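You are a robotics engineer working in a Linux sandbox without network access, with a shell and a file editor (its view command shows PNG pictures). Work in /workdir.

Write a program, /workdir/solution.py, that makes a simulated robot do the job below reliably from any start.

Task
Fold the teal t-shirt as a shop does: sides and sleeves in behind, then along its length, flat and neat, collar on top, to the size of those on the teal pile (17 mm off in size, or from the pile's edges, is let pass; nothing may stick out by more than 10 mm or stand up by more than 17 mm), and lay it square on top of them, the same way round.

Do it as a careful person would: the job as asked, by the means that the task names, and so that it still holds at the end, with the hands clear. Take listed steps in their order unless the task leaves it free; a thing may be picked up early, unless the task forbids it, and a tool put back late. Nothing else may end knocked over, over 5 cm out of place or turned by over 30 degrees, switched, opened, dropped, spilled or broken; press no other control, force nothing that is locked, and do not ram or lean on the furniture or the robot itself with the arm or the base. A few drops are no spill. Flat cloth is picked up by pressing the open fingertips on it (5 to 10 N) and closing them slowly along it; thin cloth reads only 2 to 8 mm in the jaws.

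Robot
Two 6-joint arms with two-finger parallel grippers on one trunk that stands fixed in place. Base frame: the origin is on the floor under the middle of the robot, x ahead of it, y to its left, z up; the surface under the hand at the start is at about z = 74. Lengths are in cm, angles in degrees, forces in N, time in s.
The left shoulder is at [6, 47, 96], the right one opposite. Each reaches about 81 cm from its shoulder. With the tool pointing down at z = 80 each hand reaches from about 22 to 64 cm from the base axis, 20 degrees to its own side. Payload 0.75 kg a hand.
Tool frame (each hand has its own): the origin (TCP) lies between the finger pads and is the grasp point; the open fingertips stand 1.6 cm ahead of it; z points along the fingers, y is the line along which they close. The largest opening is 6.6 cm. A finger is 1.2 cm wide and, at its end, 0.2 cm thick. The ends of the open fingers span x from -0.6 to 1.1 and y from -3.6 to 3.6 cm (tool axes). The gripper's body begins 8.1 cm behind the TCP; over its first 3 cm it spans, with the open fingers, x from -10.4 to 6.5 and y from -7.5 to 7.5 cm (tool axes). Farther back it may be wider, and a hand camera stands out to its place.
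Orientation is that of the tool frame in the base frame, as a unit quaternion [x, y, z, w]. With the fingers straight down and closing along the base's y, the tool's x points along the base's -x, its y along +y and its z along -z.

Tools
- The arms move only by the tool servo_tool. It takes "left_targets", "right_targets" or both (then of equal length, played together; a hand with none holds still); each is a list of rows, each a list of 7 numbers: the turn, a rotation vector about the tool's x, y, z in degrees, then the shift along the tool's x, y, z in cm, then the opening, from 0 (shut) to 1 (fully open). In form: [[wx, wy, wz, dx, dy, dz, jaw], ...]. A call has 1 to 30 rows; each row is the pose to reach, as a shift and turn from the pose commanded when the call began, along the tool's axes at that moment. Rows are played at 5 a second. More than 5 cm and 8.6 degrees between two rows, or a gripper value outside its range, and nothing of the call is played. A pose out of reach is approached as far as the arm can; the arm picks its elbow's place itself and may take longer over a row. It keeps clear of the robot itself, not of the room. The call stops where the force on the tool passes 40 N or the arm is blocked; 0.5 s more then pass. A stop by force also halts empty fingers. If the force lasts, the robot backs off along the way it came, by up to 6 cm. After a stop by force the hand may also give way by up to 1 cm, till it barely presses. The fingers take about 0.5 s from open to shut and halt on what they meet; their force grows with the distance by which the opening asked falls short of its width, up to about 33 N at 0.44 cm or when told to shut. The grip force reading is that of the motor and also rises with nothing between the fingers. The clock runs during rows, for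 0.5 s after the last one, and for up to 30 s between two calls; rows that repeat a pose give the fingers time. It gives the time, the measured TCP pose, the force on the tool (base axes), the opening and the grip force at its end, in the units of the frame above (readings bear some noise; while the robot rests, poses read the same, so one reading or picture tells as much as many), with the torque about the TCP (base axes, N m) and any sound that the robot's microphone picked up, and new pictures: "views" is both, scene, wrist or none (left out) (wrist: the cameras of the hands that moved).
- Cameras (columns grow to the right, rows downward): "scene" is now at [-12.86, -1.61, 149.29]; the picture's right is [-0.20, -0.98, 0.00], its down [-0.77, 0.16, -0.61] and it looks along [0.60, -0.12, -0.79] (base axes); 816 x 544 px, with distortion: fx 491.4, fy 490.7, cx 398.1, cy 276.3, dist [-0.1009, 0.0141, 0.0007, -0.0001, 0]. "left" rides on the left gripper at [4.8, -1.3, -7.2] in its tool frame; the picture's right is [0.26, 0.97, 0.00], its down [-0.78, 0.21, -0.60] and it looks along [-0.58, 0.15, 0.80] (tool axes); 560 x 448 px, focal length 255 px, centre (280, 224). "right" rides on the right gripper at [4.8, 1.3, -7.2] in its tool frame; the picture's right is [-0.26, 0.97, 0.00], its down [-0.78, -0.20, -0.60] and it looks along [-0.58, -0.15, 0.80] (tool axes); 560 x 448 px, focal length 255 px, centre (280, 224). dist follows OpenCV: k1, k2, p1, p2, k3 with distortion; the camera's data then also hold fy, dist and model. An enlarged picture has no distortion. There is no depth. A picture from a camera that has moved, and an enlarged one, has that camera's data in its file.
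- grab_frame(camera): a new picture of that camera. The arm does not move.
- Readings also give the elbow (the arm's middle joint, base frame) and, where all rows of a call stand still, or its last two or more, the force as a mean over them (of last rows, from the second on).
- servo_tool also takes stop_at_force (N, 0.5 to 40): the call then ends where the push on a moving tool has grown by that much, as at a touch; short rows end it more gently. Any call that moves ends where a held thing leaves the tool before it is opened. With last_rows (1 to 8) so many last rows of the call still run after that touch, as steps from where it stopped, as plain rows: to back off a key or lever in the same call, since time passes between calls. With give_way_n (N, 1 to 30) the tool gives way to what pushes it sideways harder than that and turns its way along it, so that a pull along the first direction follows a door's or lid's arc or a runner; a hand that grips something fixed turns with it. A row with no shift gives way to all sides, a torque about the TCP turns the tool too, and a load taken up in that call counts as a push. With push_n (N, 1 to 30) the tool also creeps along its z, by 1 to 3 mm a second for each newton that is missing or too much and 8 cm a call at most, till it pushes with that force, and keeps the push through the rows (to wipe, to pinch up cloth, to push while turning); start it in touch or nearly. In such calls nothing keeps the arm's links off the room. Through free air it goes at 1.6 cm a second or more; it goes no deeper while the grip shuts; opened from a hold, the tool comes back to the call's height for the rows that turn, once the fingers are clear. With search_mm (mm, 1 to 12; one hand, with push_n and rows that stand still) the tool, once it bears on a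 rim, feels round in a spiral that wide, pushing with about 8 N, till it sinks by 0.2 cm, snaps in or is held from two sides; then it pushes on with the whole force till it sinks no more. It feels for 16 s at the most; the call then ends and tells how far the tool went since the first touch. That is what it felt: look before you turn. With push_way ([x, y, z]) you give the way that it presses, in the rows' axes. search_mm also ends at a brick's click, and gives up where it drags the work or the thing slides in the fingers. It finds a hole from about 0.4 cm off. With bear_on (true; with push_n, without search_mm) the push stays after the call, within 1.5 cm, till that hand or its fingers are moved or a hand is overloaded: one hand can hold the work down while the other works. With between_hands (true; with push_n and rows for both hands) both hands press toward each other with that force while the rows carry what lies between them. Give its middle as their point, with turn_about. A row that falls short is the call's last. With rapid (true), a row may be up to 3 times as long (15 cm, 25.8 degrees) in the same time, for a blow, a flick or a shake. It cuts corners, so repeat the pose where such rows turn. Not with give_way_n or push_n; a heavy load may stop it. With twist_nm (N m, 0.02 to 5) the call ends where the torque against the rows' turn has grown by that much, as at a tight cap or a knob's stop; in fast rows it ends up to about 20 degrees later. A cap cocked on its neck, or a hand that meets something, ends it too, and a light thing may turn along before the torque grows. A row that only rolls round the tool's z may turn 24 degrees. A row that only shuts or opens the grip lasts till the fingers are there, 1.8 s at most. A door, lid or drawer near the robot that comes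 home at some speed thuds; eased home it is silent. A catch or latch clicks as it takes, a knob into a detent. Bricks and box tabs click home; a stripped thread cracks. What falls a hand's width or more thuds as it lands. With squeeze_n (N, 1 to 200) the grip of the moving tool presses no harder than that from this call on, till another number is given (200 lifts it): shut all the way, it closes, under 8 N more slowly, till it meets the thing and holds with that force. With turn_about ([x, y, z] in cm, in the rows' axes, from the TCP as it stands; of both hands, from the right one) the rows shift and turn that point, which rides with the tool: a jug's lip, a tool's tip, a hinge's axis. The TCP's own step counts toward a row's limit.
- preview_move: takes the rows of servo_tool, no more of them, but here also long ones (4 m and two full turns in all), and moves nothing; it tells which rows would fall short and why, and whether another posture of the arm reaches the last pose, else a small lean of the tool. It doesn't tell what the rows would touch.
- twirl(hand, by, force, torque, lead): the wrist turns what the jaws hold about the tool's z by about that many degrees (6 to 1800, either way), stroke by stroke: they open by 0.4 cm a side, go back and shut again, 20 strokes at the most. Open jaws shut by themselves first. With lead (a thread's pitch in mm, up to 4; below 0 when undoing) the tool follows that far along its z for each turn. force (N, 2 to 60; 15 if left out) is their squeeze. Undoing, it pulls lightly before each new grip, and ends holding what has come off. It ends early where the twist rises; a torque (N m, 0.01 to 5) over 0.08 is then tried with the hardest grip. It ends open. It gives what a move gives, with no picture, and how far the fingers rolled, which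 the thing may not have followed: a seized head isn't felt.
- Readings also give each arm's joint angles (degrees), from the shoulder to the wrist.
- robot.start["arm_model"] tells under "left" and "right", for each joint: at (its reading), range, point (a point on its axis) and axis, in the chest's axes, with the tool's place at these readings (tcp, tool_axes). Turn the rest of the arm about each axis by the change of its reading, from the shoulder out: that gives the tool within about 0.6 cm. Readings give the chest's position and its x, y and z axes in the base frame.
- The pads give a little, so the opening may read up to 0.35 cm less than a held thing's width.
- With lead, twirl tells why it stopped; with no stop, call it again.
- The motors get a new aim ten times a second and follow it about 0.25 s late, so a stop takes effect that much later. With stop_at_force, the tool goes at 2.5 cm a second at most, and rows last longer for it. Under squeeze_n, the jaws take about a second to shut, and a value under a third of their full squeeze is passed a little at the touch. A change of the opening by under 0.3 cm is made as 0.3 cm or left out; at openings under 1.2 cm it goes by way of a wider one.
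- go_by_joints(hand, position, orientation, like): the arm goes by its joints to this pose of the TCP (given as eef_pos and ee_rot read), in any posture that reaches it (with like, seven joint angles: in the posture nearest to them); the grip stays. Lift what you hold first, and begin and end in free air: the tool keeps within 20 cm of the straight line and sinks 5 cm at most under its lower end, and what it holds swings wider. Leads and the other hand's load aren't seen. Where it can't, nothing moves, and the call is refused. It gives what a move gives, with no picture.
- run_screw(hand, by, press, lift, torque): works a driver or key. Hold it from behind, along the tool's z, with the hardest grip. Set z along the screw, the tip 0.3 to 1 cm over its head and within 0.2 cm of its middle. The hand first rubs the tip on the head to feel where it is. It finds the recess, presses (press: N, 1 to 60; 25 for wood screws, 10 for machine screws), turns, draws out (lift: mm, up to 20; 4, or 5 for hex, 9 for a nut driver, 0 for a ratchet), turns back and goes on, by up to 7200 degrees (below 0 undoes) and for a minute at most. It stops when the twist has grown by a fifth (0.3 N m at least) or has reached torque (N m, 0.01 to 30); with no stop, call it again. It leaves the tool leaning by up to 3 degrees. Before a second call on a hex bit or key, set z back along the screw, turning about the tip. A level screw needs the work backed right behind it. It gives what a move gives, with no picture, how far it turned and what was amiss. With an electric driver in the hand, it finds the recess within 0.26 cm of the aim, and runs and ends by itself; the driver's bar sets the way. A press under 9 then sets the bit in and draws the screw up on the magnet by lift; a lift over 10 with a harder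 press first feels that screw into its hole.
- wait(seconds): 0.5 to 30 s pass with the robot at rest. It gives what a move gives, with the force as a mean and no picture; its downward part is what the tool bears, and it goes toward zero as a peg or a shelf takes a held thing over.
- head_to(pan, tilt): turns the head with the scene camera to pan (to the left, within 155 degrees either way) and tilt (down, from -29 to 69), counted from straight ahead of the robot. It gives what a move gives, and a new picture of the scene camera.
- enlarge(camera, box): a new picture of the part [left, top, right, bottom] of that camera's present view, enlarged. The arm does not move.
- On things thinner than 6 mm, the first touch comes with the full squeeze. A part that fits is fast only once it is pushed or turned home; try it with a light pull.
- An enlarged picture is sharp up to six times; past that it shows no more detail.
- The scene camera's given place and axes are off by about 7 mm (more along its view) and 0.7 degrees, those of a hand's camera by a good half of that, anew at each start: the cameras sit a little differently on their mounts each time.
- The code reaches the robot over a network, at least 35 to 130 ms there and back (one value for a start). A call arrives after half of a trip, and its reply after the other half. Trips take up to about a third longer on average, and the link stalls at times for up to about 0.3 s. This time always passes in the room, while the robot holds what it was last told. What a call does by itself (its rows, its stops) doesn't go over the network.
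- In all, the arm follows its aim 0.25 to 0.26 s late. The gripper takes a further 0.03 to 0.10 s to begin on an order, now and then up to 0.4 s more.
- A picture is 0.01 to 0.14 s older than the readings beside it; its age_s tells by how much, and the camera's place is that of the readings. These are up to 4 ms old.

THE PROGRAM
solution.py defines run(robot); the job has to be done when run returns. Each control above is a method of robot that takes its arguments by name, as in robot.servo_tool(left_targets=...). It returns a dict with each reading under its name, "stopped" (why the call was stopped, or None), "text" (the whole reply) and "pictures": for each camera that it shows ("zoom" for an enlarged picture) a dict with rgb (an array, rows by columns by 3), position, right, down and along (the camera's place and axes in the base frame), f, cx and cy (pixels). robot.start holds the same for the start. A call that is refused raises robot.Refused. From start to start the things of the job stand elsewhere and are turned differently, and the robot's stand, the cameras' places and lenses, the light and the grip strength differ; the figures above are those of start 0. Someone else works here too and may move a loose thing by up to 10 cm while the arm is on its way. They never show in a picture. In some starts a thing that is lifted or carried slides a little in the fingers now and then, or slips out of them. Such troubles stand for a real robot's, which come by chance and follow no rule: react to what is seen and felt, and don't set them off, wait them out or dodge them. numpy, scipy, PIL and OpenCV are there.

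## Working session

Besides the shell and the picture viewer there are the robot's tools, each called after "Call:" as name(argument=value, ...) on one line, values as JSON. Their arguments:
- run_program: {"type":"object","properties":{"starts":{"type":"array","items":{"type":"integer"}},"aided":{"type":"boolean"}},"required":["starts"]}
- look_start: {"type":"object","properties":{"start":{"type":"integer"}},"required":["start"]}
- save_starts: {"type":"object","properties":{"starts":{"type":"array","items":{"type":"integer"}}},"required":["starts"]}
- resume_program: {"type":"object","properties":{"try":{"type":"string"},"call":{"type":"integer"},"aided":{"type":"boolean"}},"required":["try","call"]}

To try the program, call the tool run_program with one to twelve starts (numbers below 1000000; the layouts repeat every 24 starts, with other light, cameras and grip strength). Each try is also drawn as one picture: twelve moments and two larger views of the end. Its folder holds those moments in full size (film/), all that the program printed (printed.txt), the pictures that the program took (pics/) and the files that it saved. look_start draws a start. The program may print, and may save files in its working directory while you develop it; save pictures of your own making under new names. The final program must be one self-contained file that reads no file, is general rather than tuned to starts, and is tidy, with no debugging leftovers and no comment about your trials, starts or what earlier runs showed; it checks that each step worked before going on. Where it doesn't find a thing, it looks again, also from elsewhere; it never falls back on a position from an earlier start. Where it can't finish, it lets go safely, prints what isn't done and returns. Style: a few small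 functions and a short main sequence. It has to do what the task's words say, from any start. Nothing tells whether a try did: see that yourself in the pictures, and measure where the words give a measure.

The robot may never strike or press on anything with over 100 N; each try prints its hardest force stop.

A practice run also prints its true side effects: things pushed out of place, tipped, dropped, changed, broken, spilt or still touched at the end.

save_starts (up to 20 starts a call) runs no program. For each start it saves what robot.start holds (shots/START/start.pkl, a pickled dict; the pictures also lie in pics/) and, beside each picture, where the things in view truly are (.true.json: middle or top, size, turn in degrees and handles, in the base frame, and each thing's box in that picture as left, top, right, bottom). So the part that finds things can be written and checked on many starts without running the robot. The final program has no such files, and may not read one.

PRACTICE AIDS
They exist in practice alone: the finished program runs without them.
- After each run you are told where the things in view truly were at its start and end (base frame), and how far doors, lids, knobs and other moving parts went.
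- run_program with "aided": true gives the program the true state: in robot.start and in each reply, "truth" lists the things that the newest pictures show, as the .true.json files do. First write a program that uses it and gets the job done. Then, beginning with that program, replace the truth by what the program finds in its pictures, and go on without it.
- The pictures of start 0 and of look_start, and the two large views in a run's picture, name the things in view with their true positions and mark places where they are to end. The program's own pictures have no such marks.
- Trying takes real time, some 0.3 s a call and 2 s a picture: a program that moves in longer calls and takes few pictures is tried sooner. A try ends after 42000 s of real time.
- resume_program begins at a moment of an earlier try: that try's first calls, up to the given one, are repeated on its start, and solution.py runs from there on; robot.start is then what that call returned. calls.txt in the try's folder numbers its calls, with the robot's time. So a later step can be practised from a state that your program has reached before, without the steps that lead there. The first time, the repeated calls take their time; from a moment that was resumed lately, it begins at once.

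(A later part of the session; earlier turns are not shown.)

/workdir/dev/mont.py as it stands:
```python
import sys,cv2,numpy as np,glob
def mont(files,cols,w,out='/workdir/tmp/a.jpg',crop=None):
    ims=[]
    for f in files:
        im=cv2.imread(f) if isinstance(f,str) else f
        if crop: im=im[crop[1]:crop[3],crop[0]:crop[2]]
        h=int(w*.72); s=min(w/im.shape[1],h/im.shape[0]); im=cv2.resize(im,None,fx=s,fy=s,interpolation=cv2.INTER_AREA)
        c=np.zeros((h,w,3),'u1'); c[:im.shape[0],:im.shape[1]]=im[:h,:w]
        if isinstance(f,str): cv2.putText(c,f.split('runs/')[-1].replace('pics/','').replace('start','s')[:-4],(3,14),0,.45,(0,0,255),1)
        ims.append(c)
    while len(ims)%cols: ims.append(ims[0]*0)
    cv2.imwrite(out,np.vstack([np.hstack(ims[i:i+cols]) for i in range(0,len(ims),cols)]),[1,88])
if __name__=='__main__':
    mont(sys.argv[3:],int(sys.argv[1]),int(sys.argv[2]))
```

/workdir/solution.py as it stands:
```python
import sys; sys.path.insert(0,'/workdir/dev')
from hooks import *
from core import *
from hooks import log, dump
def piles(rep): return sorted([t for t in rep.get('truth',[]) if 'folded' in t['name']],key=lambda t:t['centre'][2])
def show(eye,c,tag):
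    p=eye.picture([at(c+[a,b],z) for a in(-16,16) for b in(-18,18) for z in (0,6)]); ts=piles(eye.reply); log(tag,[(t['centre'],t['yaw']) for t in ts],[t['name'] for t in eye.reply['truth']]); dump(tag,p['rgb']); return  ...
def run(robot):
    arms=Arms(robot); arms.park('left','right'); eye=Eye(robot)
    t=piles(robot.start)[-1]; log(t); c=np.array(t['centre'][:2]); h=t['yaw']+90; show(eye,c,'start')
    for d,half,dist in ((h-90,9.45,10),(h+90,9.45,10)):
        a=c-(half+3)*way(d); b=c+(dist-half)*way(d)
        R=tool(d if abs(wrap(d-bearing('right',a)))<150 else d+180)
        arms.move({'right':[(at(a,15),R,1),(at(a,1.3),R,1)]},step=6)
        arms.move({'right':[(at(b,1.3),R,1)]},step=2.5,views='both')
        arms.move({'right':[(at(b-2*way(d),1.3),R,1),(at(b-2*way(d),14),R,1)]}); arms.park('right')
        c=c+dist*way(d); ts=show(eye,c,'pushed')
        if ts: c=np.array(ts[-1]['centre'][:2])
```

```bash
cd /workdir; cat dev/b6.py; cat dev/hooks.py
```

```text
import sys; sys.path.insert(0,'/workdir/dev')
from hooks import *
from core import *
from hooks import log, dump
K=START%12; SV=K%4; TV={3:0,4:0,0:0,6:0,2:1,5:1,9:1,1:1,7:2,8:2,10:2,11:2}[K]
HANDS=('right','left'); FOLD=9.3; LEN=22.9; TOP=4.2
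class J: pass
def need(ok,why):
    if not ok: raise Trouble(why)
    if J.arms.reply['time']>300: raise Trouble('time')
def look(tag,height=.3):
    eye=J.eye; view=eye.from_above(); mask=teal(view)
    for o in outlines(mask,300):
        if abs(area(o)/area(J.pile)-1)<.08 and norm(o.mean(0)-J.pile.mean(0))<13 and squareness(o)>.8:
            if norm(o.mean(0)-J.pile.mean(0))>.7: log('PILE MOVED',o.mean(0)-J.pile.mean(0))
            J.pile=o
    mask&=~filled(J.pile,.7)
    mask&=~filled(J.pile,3)|(cv2.morphologyEx(np.uint8(mask),cv2.MORPH_OPEN,np.ones((18,18)))>0)
    o=outlines(mask)[0]; c=corrected(eye.scene,eye.error)['position']
    o=o+(c[:2]-o)*(height-.3)/(c[2]-TABLE)
    t=truth(eye.reply); dump(tag,view,o,t,eye.error,J.pile); log(tag,'area',round(area(o)),'top_z',t and t['top_z'])
    return view,o
def close_up(c,tag,r=1):
    p=J.eye.picture([at(c+[a*r,b*r],z) for a in(-16,16) for b in(-18,18) for z in (0,6)]); dump(tag,p['rgb'],{k:v for k,v in p.items() if k!='rgb'},truth(J.eye.reply))
def across(o,p):
    into=inward(o,p); return p+2.6*into,angle(into)+90
def insist(grip,spots,**k):
    arms=J.arms
    for n in range(3):
        if grip(spots,**k): return
        log('MISS',{h:arms.opening(h) for h in spots}); arms.release(*spots)
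        spots={h:(xy-.7*way(d)*(grip==arms.gather),d) for h,(xy,d) in spots.items()}
    raise Trouble('no grip')
def drag(A,B,H=54):
    arms=J.arms; A,B=np.array(A,float),np.array(B,float); p,R,_=arms.aim['left']
    top=(at(A,H),tool(bearing('left',A),45),0); M=B-8*unit(B-A)
    need(arms.move({'left':[(p+12*UP,R,0),top,top]}) and
         arms.move({'left':[(at(M,6),tool(bearing('left',M),10),0),(at(B,2.5),tool(bearing('left',B)),0)]}) and arms.holds('left'),'drag')
def lay2(top,end,H,stretch,drop=0,lean=18,low=4.5,step=3.6):
    arms=J.arms; gap=arms.place('left')-arms.place('right'); D=norm(gap)+stretch; log('D',D)
    def poses(v,height):
        pts={'right':np.array(v[:2],float),'left':v[:2]+D*way(v[2])}
        return {h:(at(pts[h],height),arms.upright(h,pts[h],wrap(v[2]-angle(gap)),v[2]+90,lean),0) for h in HANDS}
    top,end=np.array(top,float),np.array(end,float)
    a=poses(top,H); a2=poses(top+.04*(end-top),H-drop); b=poses(top+.86*(end-top),low); c=poses(end,1.5)
    need(arms.move({h:[arms.shifted(h,10*UP),a[h],a[h]] for h in HANDS},views='scene') and arms.move({h:[a2[h],b[h],c[h]] for h in HANDS},step=step) and all(map(arms.holds,HANDS)),'lay')
def fold_over(goals,toward,lean,floor,arches,pause=False):
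    arms=J.arms; paths={}
    for h,(xy,spin) in goals.items():
        p=arms.place(h); paths[h]=[]
        for a in (40,90,135,180):
            t=(1-way(a)[0])/2; q=p+(xy-p)*t
            paths[h].append((at(q,max(2.5*(a<90),arches[h]*way(a)[1]+(floor+.6)*t)),arms.upright(h,q,spin*t,toward,lean*t),0))
    for part in ((slice(0,2),slice(2,4)) if pause else (slice(0,4),)):
        need(arms.move({h:p[part] for h,p in paths.items()},step=2.8,views='both' if pause else 'none'),'fold')
    arms.settle(*goals)
def parts(o,guess):
    F,q=match(o,YOKE|SLEEVE,guess,16,24); top,q1=match(o,YOKE,F,4,9); low,q2=match(o,CORNER,F,16,39); arm,q3=match(o,SLEEVE,top,7,21)
    log('parts',np.round([q,*top.origin,top.heading,q1]),[round(v,2) for v in(q,q1,q2,q3)],round(low.heading),F.local(low(16.3,-43.5))-[16.3,-43.5],round(arm.heading),top.local(arm(25.2,-10.6))-[25.2,-10.6])
    return top,low,arm,(q,q1,q2,q3)
def diagonal(o):
    arms=J.arms
    insist(arms.pinch,{'left':across(o,o[norm(o-SHOULDER['left'][:2]).argmin()])}); drag((62,46),(30,4)); arms.release('left')
    _,o=look('cigar'); target=o[norm(o-[30,4]).argmax()]
    for n in range(3):
        insist(arms.pinch,{'left':across(o,target)}); drag((29,-6),(49,50))
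        _,o=look('held'); d=norm(o-[49,50]); log('length',d.max())
        insist(arms.pinch,{'right':across(o,o[d.argmax()])})
        lay2((62,-1,90),(29,0,86),36,2); arms.release('left')
        view,o=look('diag'); F,q=match(o,YOKE|SLEEVE,Frame((50,37),42),16,27); log('fit',F.origin,F.heading,q,neckline(view,F))
        if q>.72: return F
        arms.release('right'); target=o[np.where(o[:,1]>10,o[:,0],0).argmax()]
    raise Trouble('no diag')
def spread(o):
    arms=J.arms; y0=J.y0; F=diagonal(o)
    insist(arms.pinch,{'left':(F(12,-4.8),F.heading-90)})
    for n in range(4):
        lay2((65,y0-4,73),(27.5,y0+1,81),42,1.0,3); arms.release(*HANDS)
        view,o=look('flip'); top,low,arm,q=parts(o,Frame((44,y0+40),81)); face=neckline(view,top); log('face',face); close_up(top(0,-4),'z_collar',.55)
        need(q[0]>.55,'no flip fit')
        if face>.028 and q[1]>.75 and q[2]>.85: return top,low
        if q[2]>.7: spot=low(14.3,-41.5),low.heading-90
        else: p=o[norm(o-top(19,-46)).argmin()]; spot=p+2.6*inward(o,p),top.heading-90
        insist(arms.pinch,{'right':spot,'left':(top(12,-4.8),top.heading-90)})
    raise Trouble('not flat')
def near_side(top,low,heading=89):
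    arms=J.arms; y0=J.y0; m=16.3-2.8
    insist(arms.gather,{'right':(low(m,-41.6),low.heading-90)})
    insist(arms.pinch,{'left':(top(9.1,-3.9),top.heading-90)})
    line=heading-np.degrees(np.arctan2(m-FOLD+2.3,37.7))
    lay2((65,y0-4,72),(26,y0,line),41,max(.7,38.4-norm(arms.place('left')-arms.place('right'))) if abs(wrap(low.heading-top.heading))<12 else 38.6-norm(arms.place('left')-arms.place('right')),5)
    skew=wrap(arms.closing['right']-low.heading+90)
    fold_over({'right':(arms.pose('right')[0][:2]+(2*(m-FOLD)+1.4)*way(heading-90),2*skew)},heading-90,10,.6,{'right':4.5})
    arms.release(*HANDS,toward={'left':heading+90,'right':heading-90})
def side_line(l,side,lo,hi):
    ds=np.arange(lo,hi,1.); xs=[side*max(side*l[abs(l[:,1]-d)<.6,0],default=0) for d in ds]
    b,a=np.polyfit(ds,xs,1); log('edge',side,np.round(xs[::3],1)); return a,b
def far_side():
    arms=J.arms; view,o=look('oneside'); top,low,arm,q=parts(o,Frame((42,J.y0+40),87)); log('face',neckline(view,top)); close_up(top(0,-22),'z_oneside',1.2)
    F=Frame(top.origin,angle(top.origin-low(0,-43.5))); a,b=side_line(F.local(o),-1,-40,-7)
    A,B=F(max(a-8*b+18.7,8.8),-8),F(a-40*b+18.7,-40); line=Frame(A,angle(A-B))
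    sleeve=[(arm(20.1,-13.5),arm.heading-122),(arm(20,-14),line.heading-90),(arm(20.1,-13.5),arm.heading-122),(arm(18.6,-16),line.heading-90)][SV]
    insist(arms.gather,{'right':(low(16.3-2.8,-41.6),low.heading-90),'left':sleeve}); goals={}; arches={}
    for h in HANDS:
        u,v=line.local(arms.place(h)); goals[h]=line(-u+1.0,v),np.clip(2*wrap(line.heading-90-arms.closing[h]),-90,90); arches[h]=u+1
    if SV==2: arches['left']=4.5
    fold_over(goals,line.heading+90,25,1.0,arches,True); arms.release(*HANDS,toward={h:line.heading+90 for h in HANDS})
    return F.heading
def box(o,heading):
    F=Frame(o.mean(0),heading)
    for _ in range(2):
        l=F.local(o); lo,hi=l[:,1].min(),l[:,1].max(); (a1,b1),(a2,b2)=(side_line(l,s,lo+3.5,hi-4) for s in (-1,1))
        F=Frame(F((a1+a2)/2,0),F.heading-np.degrees(np.arctan((b1+b2)/2)))
    l=F.local(o); hi=l[:,1].max(); lo=np.median(l[(abs(l[:,0])<7)&(l[:,1]<l[:,1].min()+4),1]); log('box',F(0,hi),F.heading,hi-lo,a2-a1,np.ptp(l,axis=0))
    return Frame(F(0,hi),F.heading),hi-lo,a2-a1
def end_spots(o,F,W,bite):
    l=F.local(o); u=max(W/2-2.3,6.8)
    return {h:(F(s*u,l[abs(l[:,0]-s*u)<.6,1].min()+bite),F.heading+180) for h,s in (('right',-1),('left',1))}
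def half(heading):
    arms=J.arms; view,o=look('strip',.6); F,L,W=box(o,heading); close_up(F(0,-18),'z_strip',1.2); H=F.heading
    spots=end_spots(o,F,W,2.8); insist(arms.gather,spots,stances={'right':(270,-np.clip(2.8*(spots['right'][0][0]-26),6,14))})
    fold=F.local(np.array([F(0,-40)[0],max(-5,J.pile[:,1].max()+4)]))[1]; uv={h:F.local(spots[h][0])*[1.02,1] for h in HANDS}
    def pose(h,d,z):
        xy=F(uv[h][0],d+uv[h][1]+L-2.8); return at(xy,z),arms.upright(h,xy,0,H+90,14*(h=='right')),0
    need(arms.move({h:[pose(h,fold-6.5,20)] for h in HANDS},step=2.6,views='scene'),'predrag')
    _,o=look('drawn',.6); l=F.local(o); c=l[abs(l[:,0])<8,1].max(); log('collar',c,fold+LEN)
    if abs(c-fold-LEN)>6: c=fold+LEN
    g=c-(2*22.6+.9-L)-3.1; f=c-22.6
    need(arms.move({h:[pose(h,f+4,15),pose(h,g-4,6.5),pose(h,g,2.3)] for h in HANDS},step=2.6,views='both') and all(map(arms.holds,HANDS)),'half'); arms.settle(*HANDS)
    arms.release(*HANDS,toward={h:H for h in HANDS},stroke=4)
    view,o=look('half',1.0); F,L,W=box(o,H); close_up(F(0,-11),'z_half')
    return o,F,L,W
def carry(F,L,P,over,bite=4.2):
    arms=J.arms; H=F.heading; insist(arms.gather,{'right':(F(0,-L+bite),H+180)},opening=bite+2,tilt=12)
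    ell=L-bite; back=P.heading+180; end=P(0,-LEN/2-L/2+bite); p=arms.place('right'); spin=wrap(P.heading-arms.closing['right'])
    over=min(over,max(0,(76-end[0])/way(P.heading)[0]-ell-1)); log('over',over)
    up=lambda xy,z,sp,lean:(at(xy,z),arms.upright('right',xy,sp,back,lean),0); on=lambda d,z,lean=0:up(end-d*way(back),z,spin,lean)
    q=p+.6*ell*way(H); path=[up(q,ell,0,0),up(q,ell+9,0,0),on(ell+1+over,ell+9),on(ell+1+over,ell+9)]
    path2=[on(ell+1,ell+5.5),on(4,TOP+4,20),on(0,TOP+1.5,20)] if over<3 else [on(ell+1+over,ell+1.5),on(ell-1,max(TOP+7,ell+2-over-2),10),on(6,TOP+4,20),on(0,TOP+1.5,20)]
    need(arms.move({'right':path},step=3,views='both') and arms.move({'right':path2},step=2.5,views='both'),'carry'); arms.settle('right')
    arms.release('right',toward={'right':back},stroke=4.5)
def turn_over(o,F,L,W):
    arms=J.arms; spots=end_spots(o,F,W,3.2); insist(arms.gather,spots,stances={'right':(90,np.clip(5*(spots['right'][0][0]-26),16,26))},opening=5.2,tilt=8)
    ell=L-3.2; ys=max(3,J.pile[:,1].max()+13.5); u=norm(spots['left'][0]-spots['right'][0])/2+.2; M=F(0,-L+3.2+.6*ell); yaw0={h:angle(arms.aim[h][1][:2,1])-90 for h in HANDS}
    def poses(c,z,spin,lean=0):
        d=F.heading-90+spin; out={}
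        for h,s in (('right',-1),('left',1)):
            R=tool(yaw0[h]+spin,24 if h=='right' else -8*min(1,spin/45)); out[h]=at(c+s*u*way(d),z),tilted(R,180,lean),0
        return out
    S=180-F.heading; A=np.array([34+ell+5,ys]); B=np.array([34,ys])
    a=[poses(M,ell,0),poses(M,ell+4,0),poses((M+A)/2,ell+4,S/2),poses(A,ell+4,S),poses(A,ell+4,S)]; b=[poses(A,ell+1.5,S),poses(B+[5,0],4,S,12),poses(B,1.8,S,12)]
    need(arms.move({h:[p[h] for p in a] for h in HANDS},step=3,views='scene') and arms.move({h:[p[h] for p in b] for h in HANDS},step=2.6),'turn')
    arms.release(*HANDS,toward={h:180 for h in HANDS},stroke=3.5)
    view,o=look('turned',1.0); F,L,W=box(o,0); close_up(F(0,-11),'z_turned'); return F,L,W
def slide(F,L,W,P,bite=3.2):
    arms=J.arms; u=W/2-bite; b=16
    insist(arms.gather,{'right':(F(u,-L/2-.5),F.heading-90)},opening=bite+2,tilt=8)
    w0,w1=F(u-b,-L/2-.5),P(u-b,-LEN/2-.5); n=norm(w1-w0); d0,d1=way(F.heading-90),way(P.heading-90); t=np.linspace(0,1,41)[:,None]
    w=(2*t**3-3*t*t+1)*w0+(t**3-2*t*t+t)*n*d0*.7+(3*t*t-2*t**3)*w1+(t**3-t*t)*n*d1*1.2
    d=np.gradient(w,axis=0); d[0],d[-1]=d0,d1; d/=norm(d)[:,None]; hand=w+b*d
    s=np.append(0,np.cumsum(norm(np.diff(hand,axis=0)))); rem=s[-1]-s; log('path',np.round(hand[::8]),s[-1])
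    z=np.minimum(np.interp(rem,[0,4,11,20,32],[TOP+1.6,TOP+2.4,10.5,10.5,3]),2.5+1.6*s)
    ks=sorted(set(np.searchsorted(s,np.append(np.arange(3,s[-1]-1.5,3),s[-1]-1e-6))))
    path=[(at(hand[k],z[k]),arms.upright('right',hand[k],wrap(angle(d[k])-F.heading+90),angle(d[k]),15),0) for k in ks]
    cut=sum(rem[k]>13 for k in ks)
    need(arms.move({'right':path[:cut]},views='both') and arms.move({'right':path[cut:]},views='both'),'slide'); arms.settle('right')
    arms.release('right',toward={'right':P.heading-90},stroke=3.5)
def run(robot):
    log('variant',dict(SV=SV,TV=TV))
    J.arms=arms=Arms(robot); arms.park('left','right'); J.eye=eye=Eye(robot); eye.calibrate(arms); log('err',eye.error)
    view=eye.from_above(); o,J.pile=split_heap_and_pile(teal(view)); dump('start',view,o,J.pile,eye.reply.get('truth'),eye.scene,eye.error,eye.first.get('truth'))
    ts=[t for t in robot.start['truth']+eye.first['truth']+eye.reply['truth'] if 'folded' in t['name']]
    t=max(ts,key=lambda t:t['centre'][2]) if ts else dict(centre=np.append(J.pile.mean(0),77),yaw=-90); h=t['yaw']+90; log('pile',t['centre'],h)
    P=Frame(t['centre'][:2]+11.45*way(h),h); J.y0=max(2,J.pile[:,1].max()+6.5); close_up(P(0,-11),'z_pile'); c0=J.pile.mean(0)
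    try:
        top,low=spread(o); near_side(top,low); o,F,L,W=half(far_side()); P=Frame(P.origin+J.pile.mean(0)-c0,h)
        if TV==0: slide(*turn_over(o,F,L,W),P)
        else: carry(F,L,P,(0,14)[TV-1])
    except Trouble as e: log('TROUBLE',e); print(e); arms.release(*HANDS)
    v=eye.from_above(height=6); t=truth(eye.reply); dump('end',v,t); log('END',t and (t['top_z'],P.local(np.array(t['corners'])[:,:2]).round(1).tolist(),P.local(np.array(t['neck'][:2])))); close_up(P(0,-11),'z_end')
    q=P(0,-11.5)+22*way(P.heading+90); q[0]=max(q[0],30)
    arms.move({'right':[(at(q,22),tool(P.heading-90),1),(at(q,7),tool(P.heading-90,10),1)]},step=8,views='wrist')
    arms.park('right')
import os,pickle,time,numpy as np,cv2
import core
from scipy.spatial.transform import Rotation
START=int(os.getcwd().split('start')[-1].split('_')[0]) if 'start' in os.getcwd() else -1
T0=time.time(); LOG=open('log.txt','w'); N=[0]
np.set_printoptions(suppress=True,linewidth=200,precision=2)
def log(*a):
    if a and isinstance(a[0],str) and a[0]=='move':
        arms=a[1]; r=arms.reply; s=f"  t={r['time']:.1f}"
        for h in a[2]:
            p,R=arms.pose(h); q,Q,j=arms.aim[h]
            s+=f" | {h[0]} {np.round(q-[0,0,74],1)} e{np.round(p-q,1)} lean{np.degrees(np.arccos(np.clip(-Q[2,2],-1,1))):.0f} F{np.round(r[h+'_ft_force']).astype(int)} o{r[h+'_opening']:.2f} g{r[h+'_gripper_force']:.0f}"
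        extra=[l for l in r['text'].split('\n') if not l.startswith(('time','left_','right_','chest','head','left joints','right joints'))]
        print(s,*extra,file=LOG,flush=True)
    else: print(f'[{time.time()-T0:.0f}]',*a,file=LOG,flush=True)
def dump(tag,*a):
    N[0]+=1; name=f'{N[0]:02d}_{tag}'
    if isinstance(a[0],np.ndarray) and a[0].ndim==3:
        cv2.imwrite(name+'.png',a[0][...,::-1]); a=a[1:]
    pickle.dump(a,open(name+'.pkl','wb')); log('dump',name)
core.log=log; core.dump=dump
def truth(rep):
    for t in rep.get('truth',[]):
        if t['name']=='teal t-shirt': return t
```

```bash
cd /workdir; ls runs; ls runs/015_start54; cat runs/015_start54/calls.txt | cut -c1-110 | tail -75; cat tmp/v2.py; cat dev/gridview.py dev/fake.py dev/dry6.py
```

```text
002_start1
004_start0
005_start0
005_start24
005_start48
005_start72
006_start0
006_start1
006_start10
006_start11
006_start16
006_start17
006_start2
006_start3
006_start4
006_start5
006_start7
006_start8
007_start0
007_start1
007_start10
007_start11
007_start2
007_start3
007_start4
007_start5
007_start6
007_start7
007_start8
007_start9
008_start3
009_start4
010_start24
010_start25
010_start26
010_start27
010_start28
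010_start29
010_start30
010_start31
010_start32
010_start33
010_start34
010_start35
011_start0
012_start0
013_start36
013_start37
013_start38
013_start39
013_start40
013_start41
013_start42
013_start43
013_start44
013_start45
013_start46
013_start47
014_start0
015_start50
015_start51
015_start52
015_start53
015_start54
015_start55
015_start56
015_start57
015_start58
015_start59
015_start60
015_start61
016_start0
017_start0
01_cal.pkl
02_start.pkl
02_start.png
03_z_pile.pkl
03_z_pile.png
04_cigar.pkl
04_cigar.png
05_held.pkl
05_held.png
06_diag.pkl
06_diag.png
07_flip.pkl
07_flip.png
08_z_collar.pkl
08_z_collar.png
09_oneside.pkl
09_oneside.png
10_z_oneside.pkl
10_z_oneside.png
11_strip.pkl
11_strip.png
12_z_strip.pkl
12_z_strip.png
13_drawn.pkl
13_drawn.png
14_half.pkl
14_half.png
15_z_half.pkl
15_z_half.png
16_end.pkl
16_end.png
17_z_end.pkl
17_z_end.png
calls.txt
film
film.png
log.txt
pics
printed.txt
solution.py
73 144.7 s servo_tool
74 147.0 s servo_tool
75 149.9 s servo_tool
76 150.0 s enlarge
77 150.7 s enlarge
78 154.0 s servo_tool
79 155.3 s servo_tool
80 156.4 s servo_tool
81 157.8 s servo_tool
82 158.9 s servo_tool
83 161.1 s servo_tool
84 163.4 s servo_tool
85 164.3 s servo_tool
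86 165.9 s servo_tool
87 169.2 s servo_tool
88 170.1 s go_by_joints
89 171.0 s go_by_joints
90 171.1 s enlarge
91 171.5 s enlarge
92 175.5 s servo_tool
93 176.8 s servo_tool
94 177.8 s servo_tool
95 178.6 s servo_tool
96 179.4 s servo_tool
97 180.9 s servo_tool
98 182.4 s servo_tool
99 184.9 s servo_tool
100 185.0 s enlarge
101 188.8 s servo_tool
102 189.6 s servo_tool
103 191.9 s servo_tool
104 195.8 s servo_tool
105 196.6 s go_by_joints
106 197.5 s go_by_joints
107 197.6 s enlarge
108 198.0 s enlarge
109 200.9 s servo_tool
110 201.8 s servo_tool
111 203.2 s servo_tool
112 204.0 s servo_tool
113 205.1 s servo_tool
114 207.0 s servo_tool
115 207.9 s servo_tool
116 214.4 s servo_tool
117 217.2 s servo_tool
118 218.0 s go_by_joints
119 218.9 s go_by_joints
120 222.0 s servo_tool
121 223.0 s servo_tool
122 223.8 s servo_tool
123 224.7 s servo_tool
124 225.5 s servo_tool
125 227.0 s servo_tool
126 227.8 s servo_tool
127 234.3 s servo_tool
128 235.7 s servo_tool
129 238.7 s go_by_joints
130 241.4 s go_by_joints
131 244.2 s servo_tool
132 245.0 s servo_tool
133 246.9 s servo_tool
134 247.7 s servo_tool
135 248.5 s servo_tool
136 250.2 s servo_tool
137 251.3 s servo_tool
138 253.0 s servo_tool
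139 255.8 s servo_tool
140 256.7 s go_by_joints
141 257.6 s go_by_joints
142 259.6 s servo_tool
143 261.3 s servo_tool
144 261.4 s enlarge
145 261.8 s enlarge
146 264.9 s servo_tool
147 267.8 s servo_tool
import sys,glob; sys.path.insert(0,'/workdir/dev')
from gridview import *
ims=[]
for s in (50,53,59,57,60,54):
    for t in ('_start','_cigar','_held','_diag'):
        f=sorted(glob.glob(f'runs/015_start{s}/[0-9][0-9]{t}.png'))
        ims.append(gridview(f[0],x=(20,72),y=(-18,56),z=.62) if f else ims[0]*0)
sheet(ims,4)
import sys,cv2,numpy as np,pickle
sys.path.insert(0,'/workdir/dev')
from core import *
def gridview(f,x=(22,72),y=(-10,52),z=1.5,marks=True):
    im=cv2.imread(f) if isinstance(f,str) else f.copy()
    a=to_map((x[1],y[1])).astype(int); b=to_map((x[0],y[0])).astype(int)
    im=cv2.resize(im[a[1]:b[1],a[0]:b[0]],None,fx=z,fy=z,interpolation=cv2.INTER_CUBIC)
    P=lambda xy: tuple(np.int32(np.round((to_map(xy)-a)*z)).tolist())
    for X in range(int(np.ceil(x[0]/5)*5),x[1]+1,5):
        cv2.putText(im,str(X),(2,P((X,0))[1]+4),0,.4,(0,0,0),1)
        for Y in range(int(np.ceil(y[0]/5)*5),y[1]+1,5): cv2.circle(im,P((X,Y)),1,(0,0,255),-1)
    for Y in range(int(np.ceil(y[0]/5)*5),y[1]+1,5): cv2.putText(im,str(Y),(P((0,Y))[0]-8,12),0,.4,(0,0,0),1)
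    if isinstance(f,str):
        cv2.putText(im,f.split('runs/')[-1][:-4],(25,28),0,.45,(0,0,255),1)
        if marks:
            try:
                for t in pickle.load(open(f[:-3]+'pkl','rb')):
                    if isinstance(t,dict) and 'own_corners' in t:
                        for i,c in enumerate(t['own_corners']+[t['neck']]):
                            cv2.circle(im,P(c[:2]),3,(255,0,255),-1); cv2.putText(im,'0123n'[i],P(c[:2]),0,.5,(255,0,255),1)
            except Exception as e: pass
    return im
def sheet(ims,cols,out='/workdir/tmp/a.jpg'):
    ims=list(ims)
    while len(ims)%cols: ims.append(ims[0]*0)
    cv2.imwrite(out,np.vstack([np.hstack(ims[i:i+cols]) for i in range(0,len(ims),cols)]),[1,88])

import pickle,numpy as np,cv2
from scipy.spatial.transform import Rotation as Ro
SH={'left':np.array([6,47,96.]),'right':np.array([6,-47,96.])}
class Fake:
    class Refused(Exception): pass
    def __init__(s,n=0):
        s.start=pickle.load(open(f'/workdir/shots/{n}/start.pkl','rb')); s.r=dict(s.start); s.r['text']=''; s.r['stopped']=None
    def servo_tool(s,**k):
        r=dict(s.r); n=0
        for h in SH:
            rows=k.get(h+'_targets')
            if rows is None: continue
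            assert 1<=len(rows)<=30 and n in (0,len(rows)); n=len(rows)
            p=np.array(r[h+'_eef_pos']); R=Ro.from_quat(r[h+'_ee_rot']); lp,lR=p,R
            for w in rows:
                q=p+R.apply(w[3:6]); Q=R*Ro.from_rotvec(w[:3],degrees=True); m=3 if k.get('rapid') else 1
                assert np.linalg.norm(q-lp)<=5*m,('step',np.linalg.norm(q-lp)); assert np.degrees((lR.inv()*Q).magnitude())<=8.6*m,'turn'
                assert np.linalg.norm(q-20*Q.as_matrix()[:,2]-SH[h])<58.7,'reach'; assert 0<=w[6]<=1
                lp,lR=q,Q
            r[h+'_eef_pos']=list(lp); r[h+'_ee_rot']=list(lR.as_quat()); r[h+'_opening']=max(.3,6.6*w[6])
        r['time']+=n*.2+.5; s.r=r; return r
    def head_to(s,**k): return s.r
    def grab_frame(s,**k): return s.r
    def wait(s,**k): return s.r
    def enlarge(s,camera,box): return dict(s.r,pictures={'zoom':s.start['pictures'][camera]})
import sys,os,numpy as np,pickle,json
n=sys.argv[1]; os.makedirs(f'/workdir/tmp/dry_start{n}',exist_ok=True); os.chdir(f'/workdir/tmp/dry_start{n}'); sys.path[:0]=['/workdir','/workdir/dev']
import solution,core,fake
from core import *
core.find_fingertips=lambda p,t: core.project(p,t)
def ld(k): return pickle.load(open(f'/workdir/runs/010_start29/{k}.pkl','rb'))[0]
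def poly(sh,F): return F(along(sh,.1)[0])
one=np.vstack([HALF,[(-9.3,-43.5),(-9.3,-2.1)],HALF[3:0:-1]*[-1,1]])
def look(tag,h=0):
    y=solution.J.y0; F=Frame((45,y+41),81); G=Frame((40,y+41.5),88); yf=max(-5,solution.J.pile[:,1].max()+4); G2=Frame((39.3,yf+23),88)
    O={'cigar':ld('03_cigar'),'held':ld('04_held'),'diag':ld('05_diag'),'flip':poly(SHAPE,F),'oneside':poly(one,G),'strip':poly(folded_shape(43.5),G),'drawn':poly(folded_shape(23),G2),'half':poly(folded_shape(23),G2),'turned':poly(folded_shape(23),Frame((54,max(3,solution.J.pile[:,1].max()+13.5)),0))}
    solution.log('==',tag); return np.zeros((740,1360,3),'u1'),O[tag]
solution.look=look; solution.neckline=lambda v,F:.05
r=fake.Fake(int(n)%24)
import glob
ts=[t for v in json.load(open(glob.glob(f'/workdir/shots/{int(n)%24}/pics/*scene.true.json')[0])).values() if isinstance(v,list) for t in v] if glob.glob(f'/workdir/shots/{int(n)%24}/pics/*scene.true.json') else []
r.start['truth']=r.r['truth']=[t for t in ts if 'folded' in t['name']]
t=max(r.start['truth'],key=lambda t:t['centre'][2]); h=t['yaw']+90; PP=Frame(t['centre'][:2]+11.45*way(h),h)
solution.split_heap_and_pile=lambda m:(poly(folded_shape(20),Frame((55,15),0)),poly(folded_shape(23),PP))
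for h in SHOULDER: r.r[h+'_ft_force']=[0,0,7]
solution.run(r); L=open('log.txt').read().split('\n'); import re
k=[i for i,l in enumerate(L) if sys.argv[2] in l][0]
print('\n'.join(re.sub(r' e\[.*?\]| F\[.*?\]| g\d+','',l)[:150] for l in L[k:] if 'dump' not in l and 'edge' not in l))
```

View /workdir/start0/pics/000_scene.png

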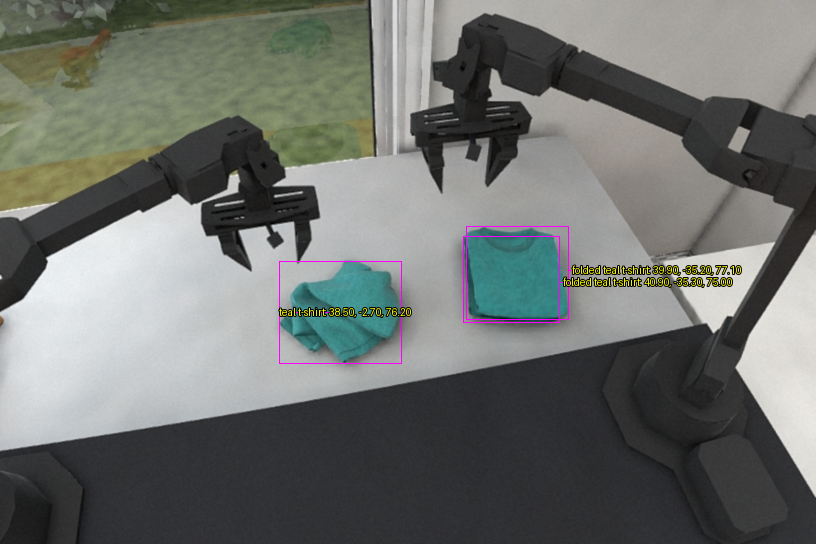

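```bash
cd /workdir; python3 dev/mont.py 3 520 runs/015_start54/10_z_oneside.png runs/015_start54/12_z_strip.png runs/015_start54/15_z_half.png runs/015_start61/*z_strip.png runs/015_start61/*z_half.png runs/015_start54/03_z_pile.png; grep -n "dump\|box\|collar" runs/015_start54/log.txt; sed -n 85,92p runs/015_start54/calls.txt
```

```text
12:[91] dump 01_cal
14:[93] dump 02_start
16:[95] dump 03_z_pile
26:[930] dump 04_cigar
35:[1496] dump 05_held
48:[2332] dump 06_diag
61:[3157] dump 07_flip
65:[3161] dump 08_z_collar
83:[3893] dump 09_oneside
87:[3896] dump 10_z_oneside
99:[4212] dump 11_strip
105:[4212] box [43.18 41.62] 82.37530888755276 42.83220305584885 19.060335573607432 [20.8  43.49]
106:[4214] dump 12_z_strip
115:[4462] dump 13_drawn
117:[4462] collar -19.77128947215888 -23.612362192907504
122:[4744] dump 14_half
128:[4744] box [39.17 23.14] 94.69976959828665 24.427074099961914 20.5721823954009 [21.41 24.7 ]
129:[4747] dump 15_z_half
163:[5506] dump 16_end
165:[5508] dump 17_z_end
85 164.3 s servo_tool
86 165.9 s servo_tool
87 169.2 s servo_tool
88 170.1 s go_by_joints
89 171.0 s go_by_joints
90 171.1 s enlarge
91 171.5 s enlarge
92 175.5 s servo_tool
```

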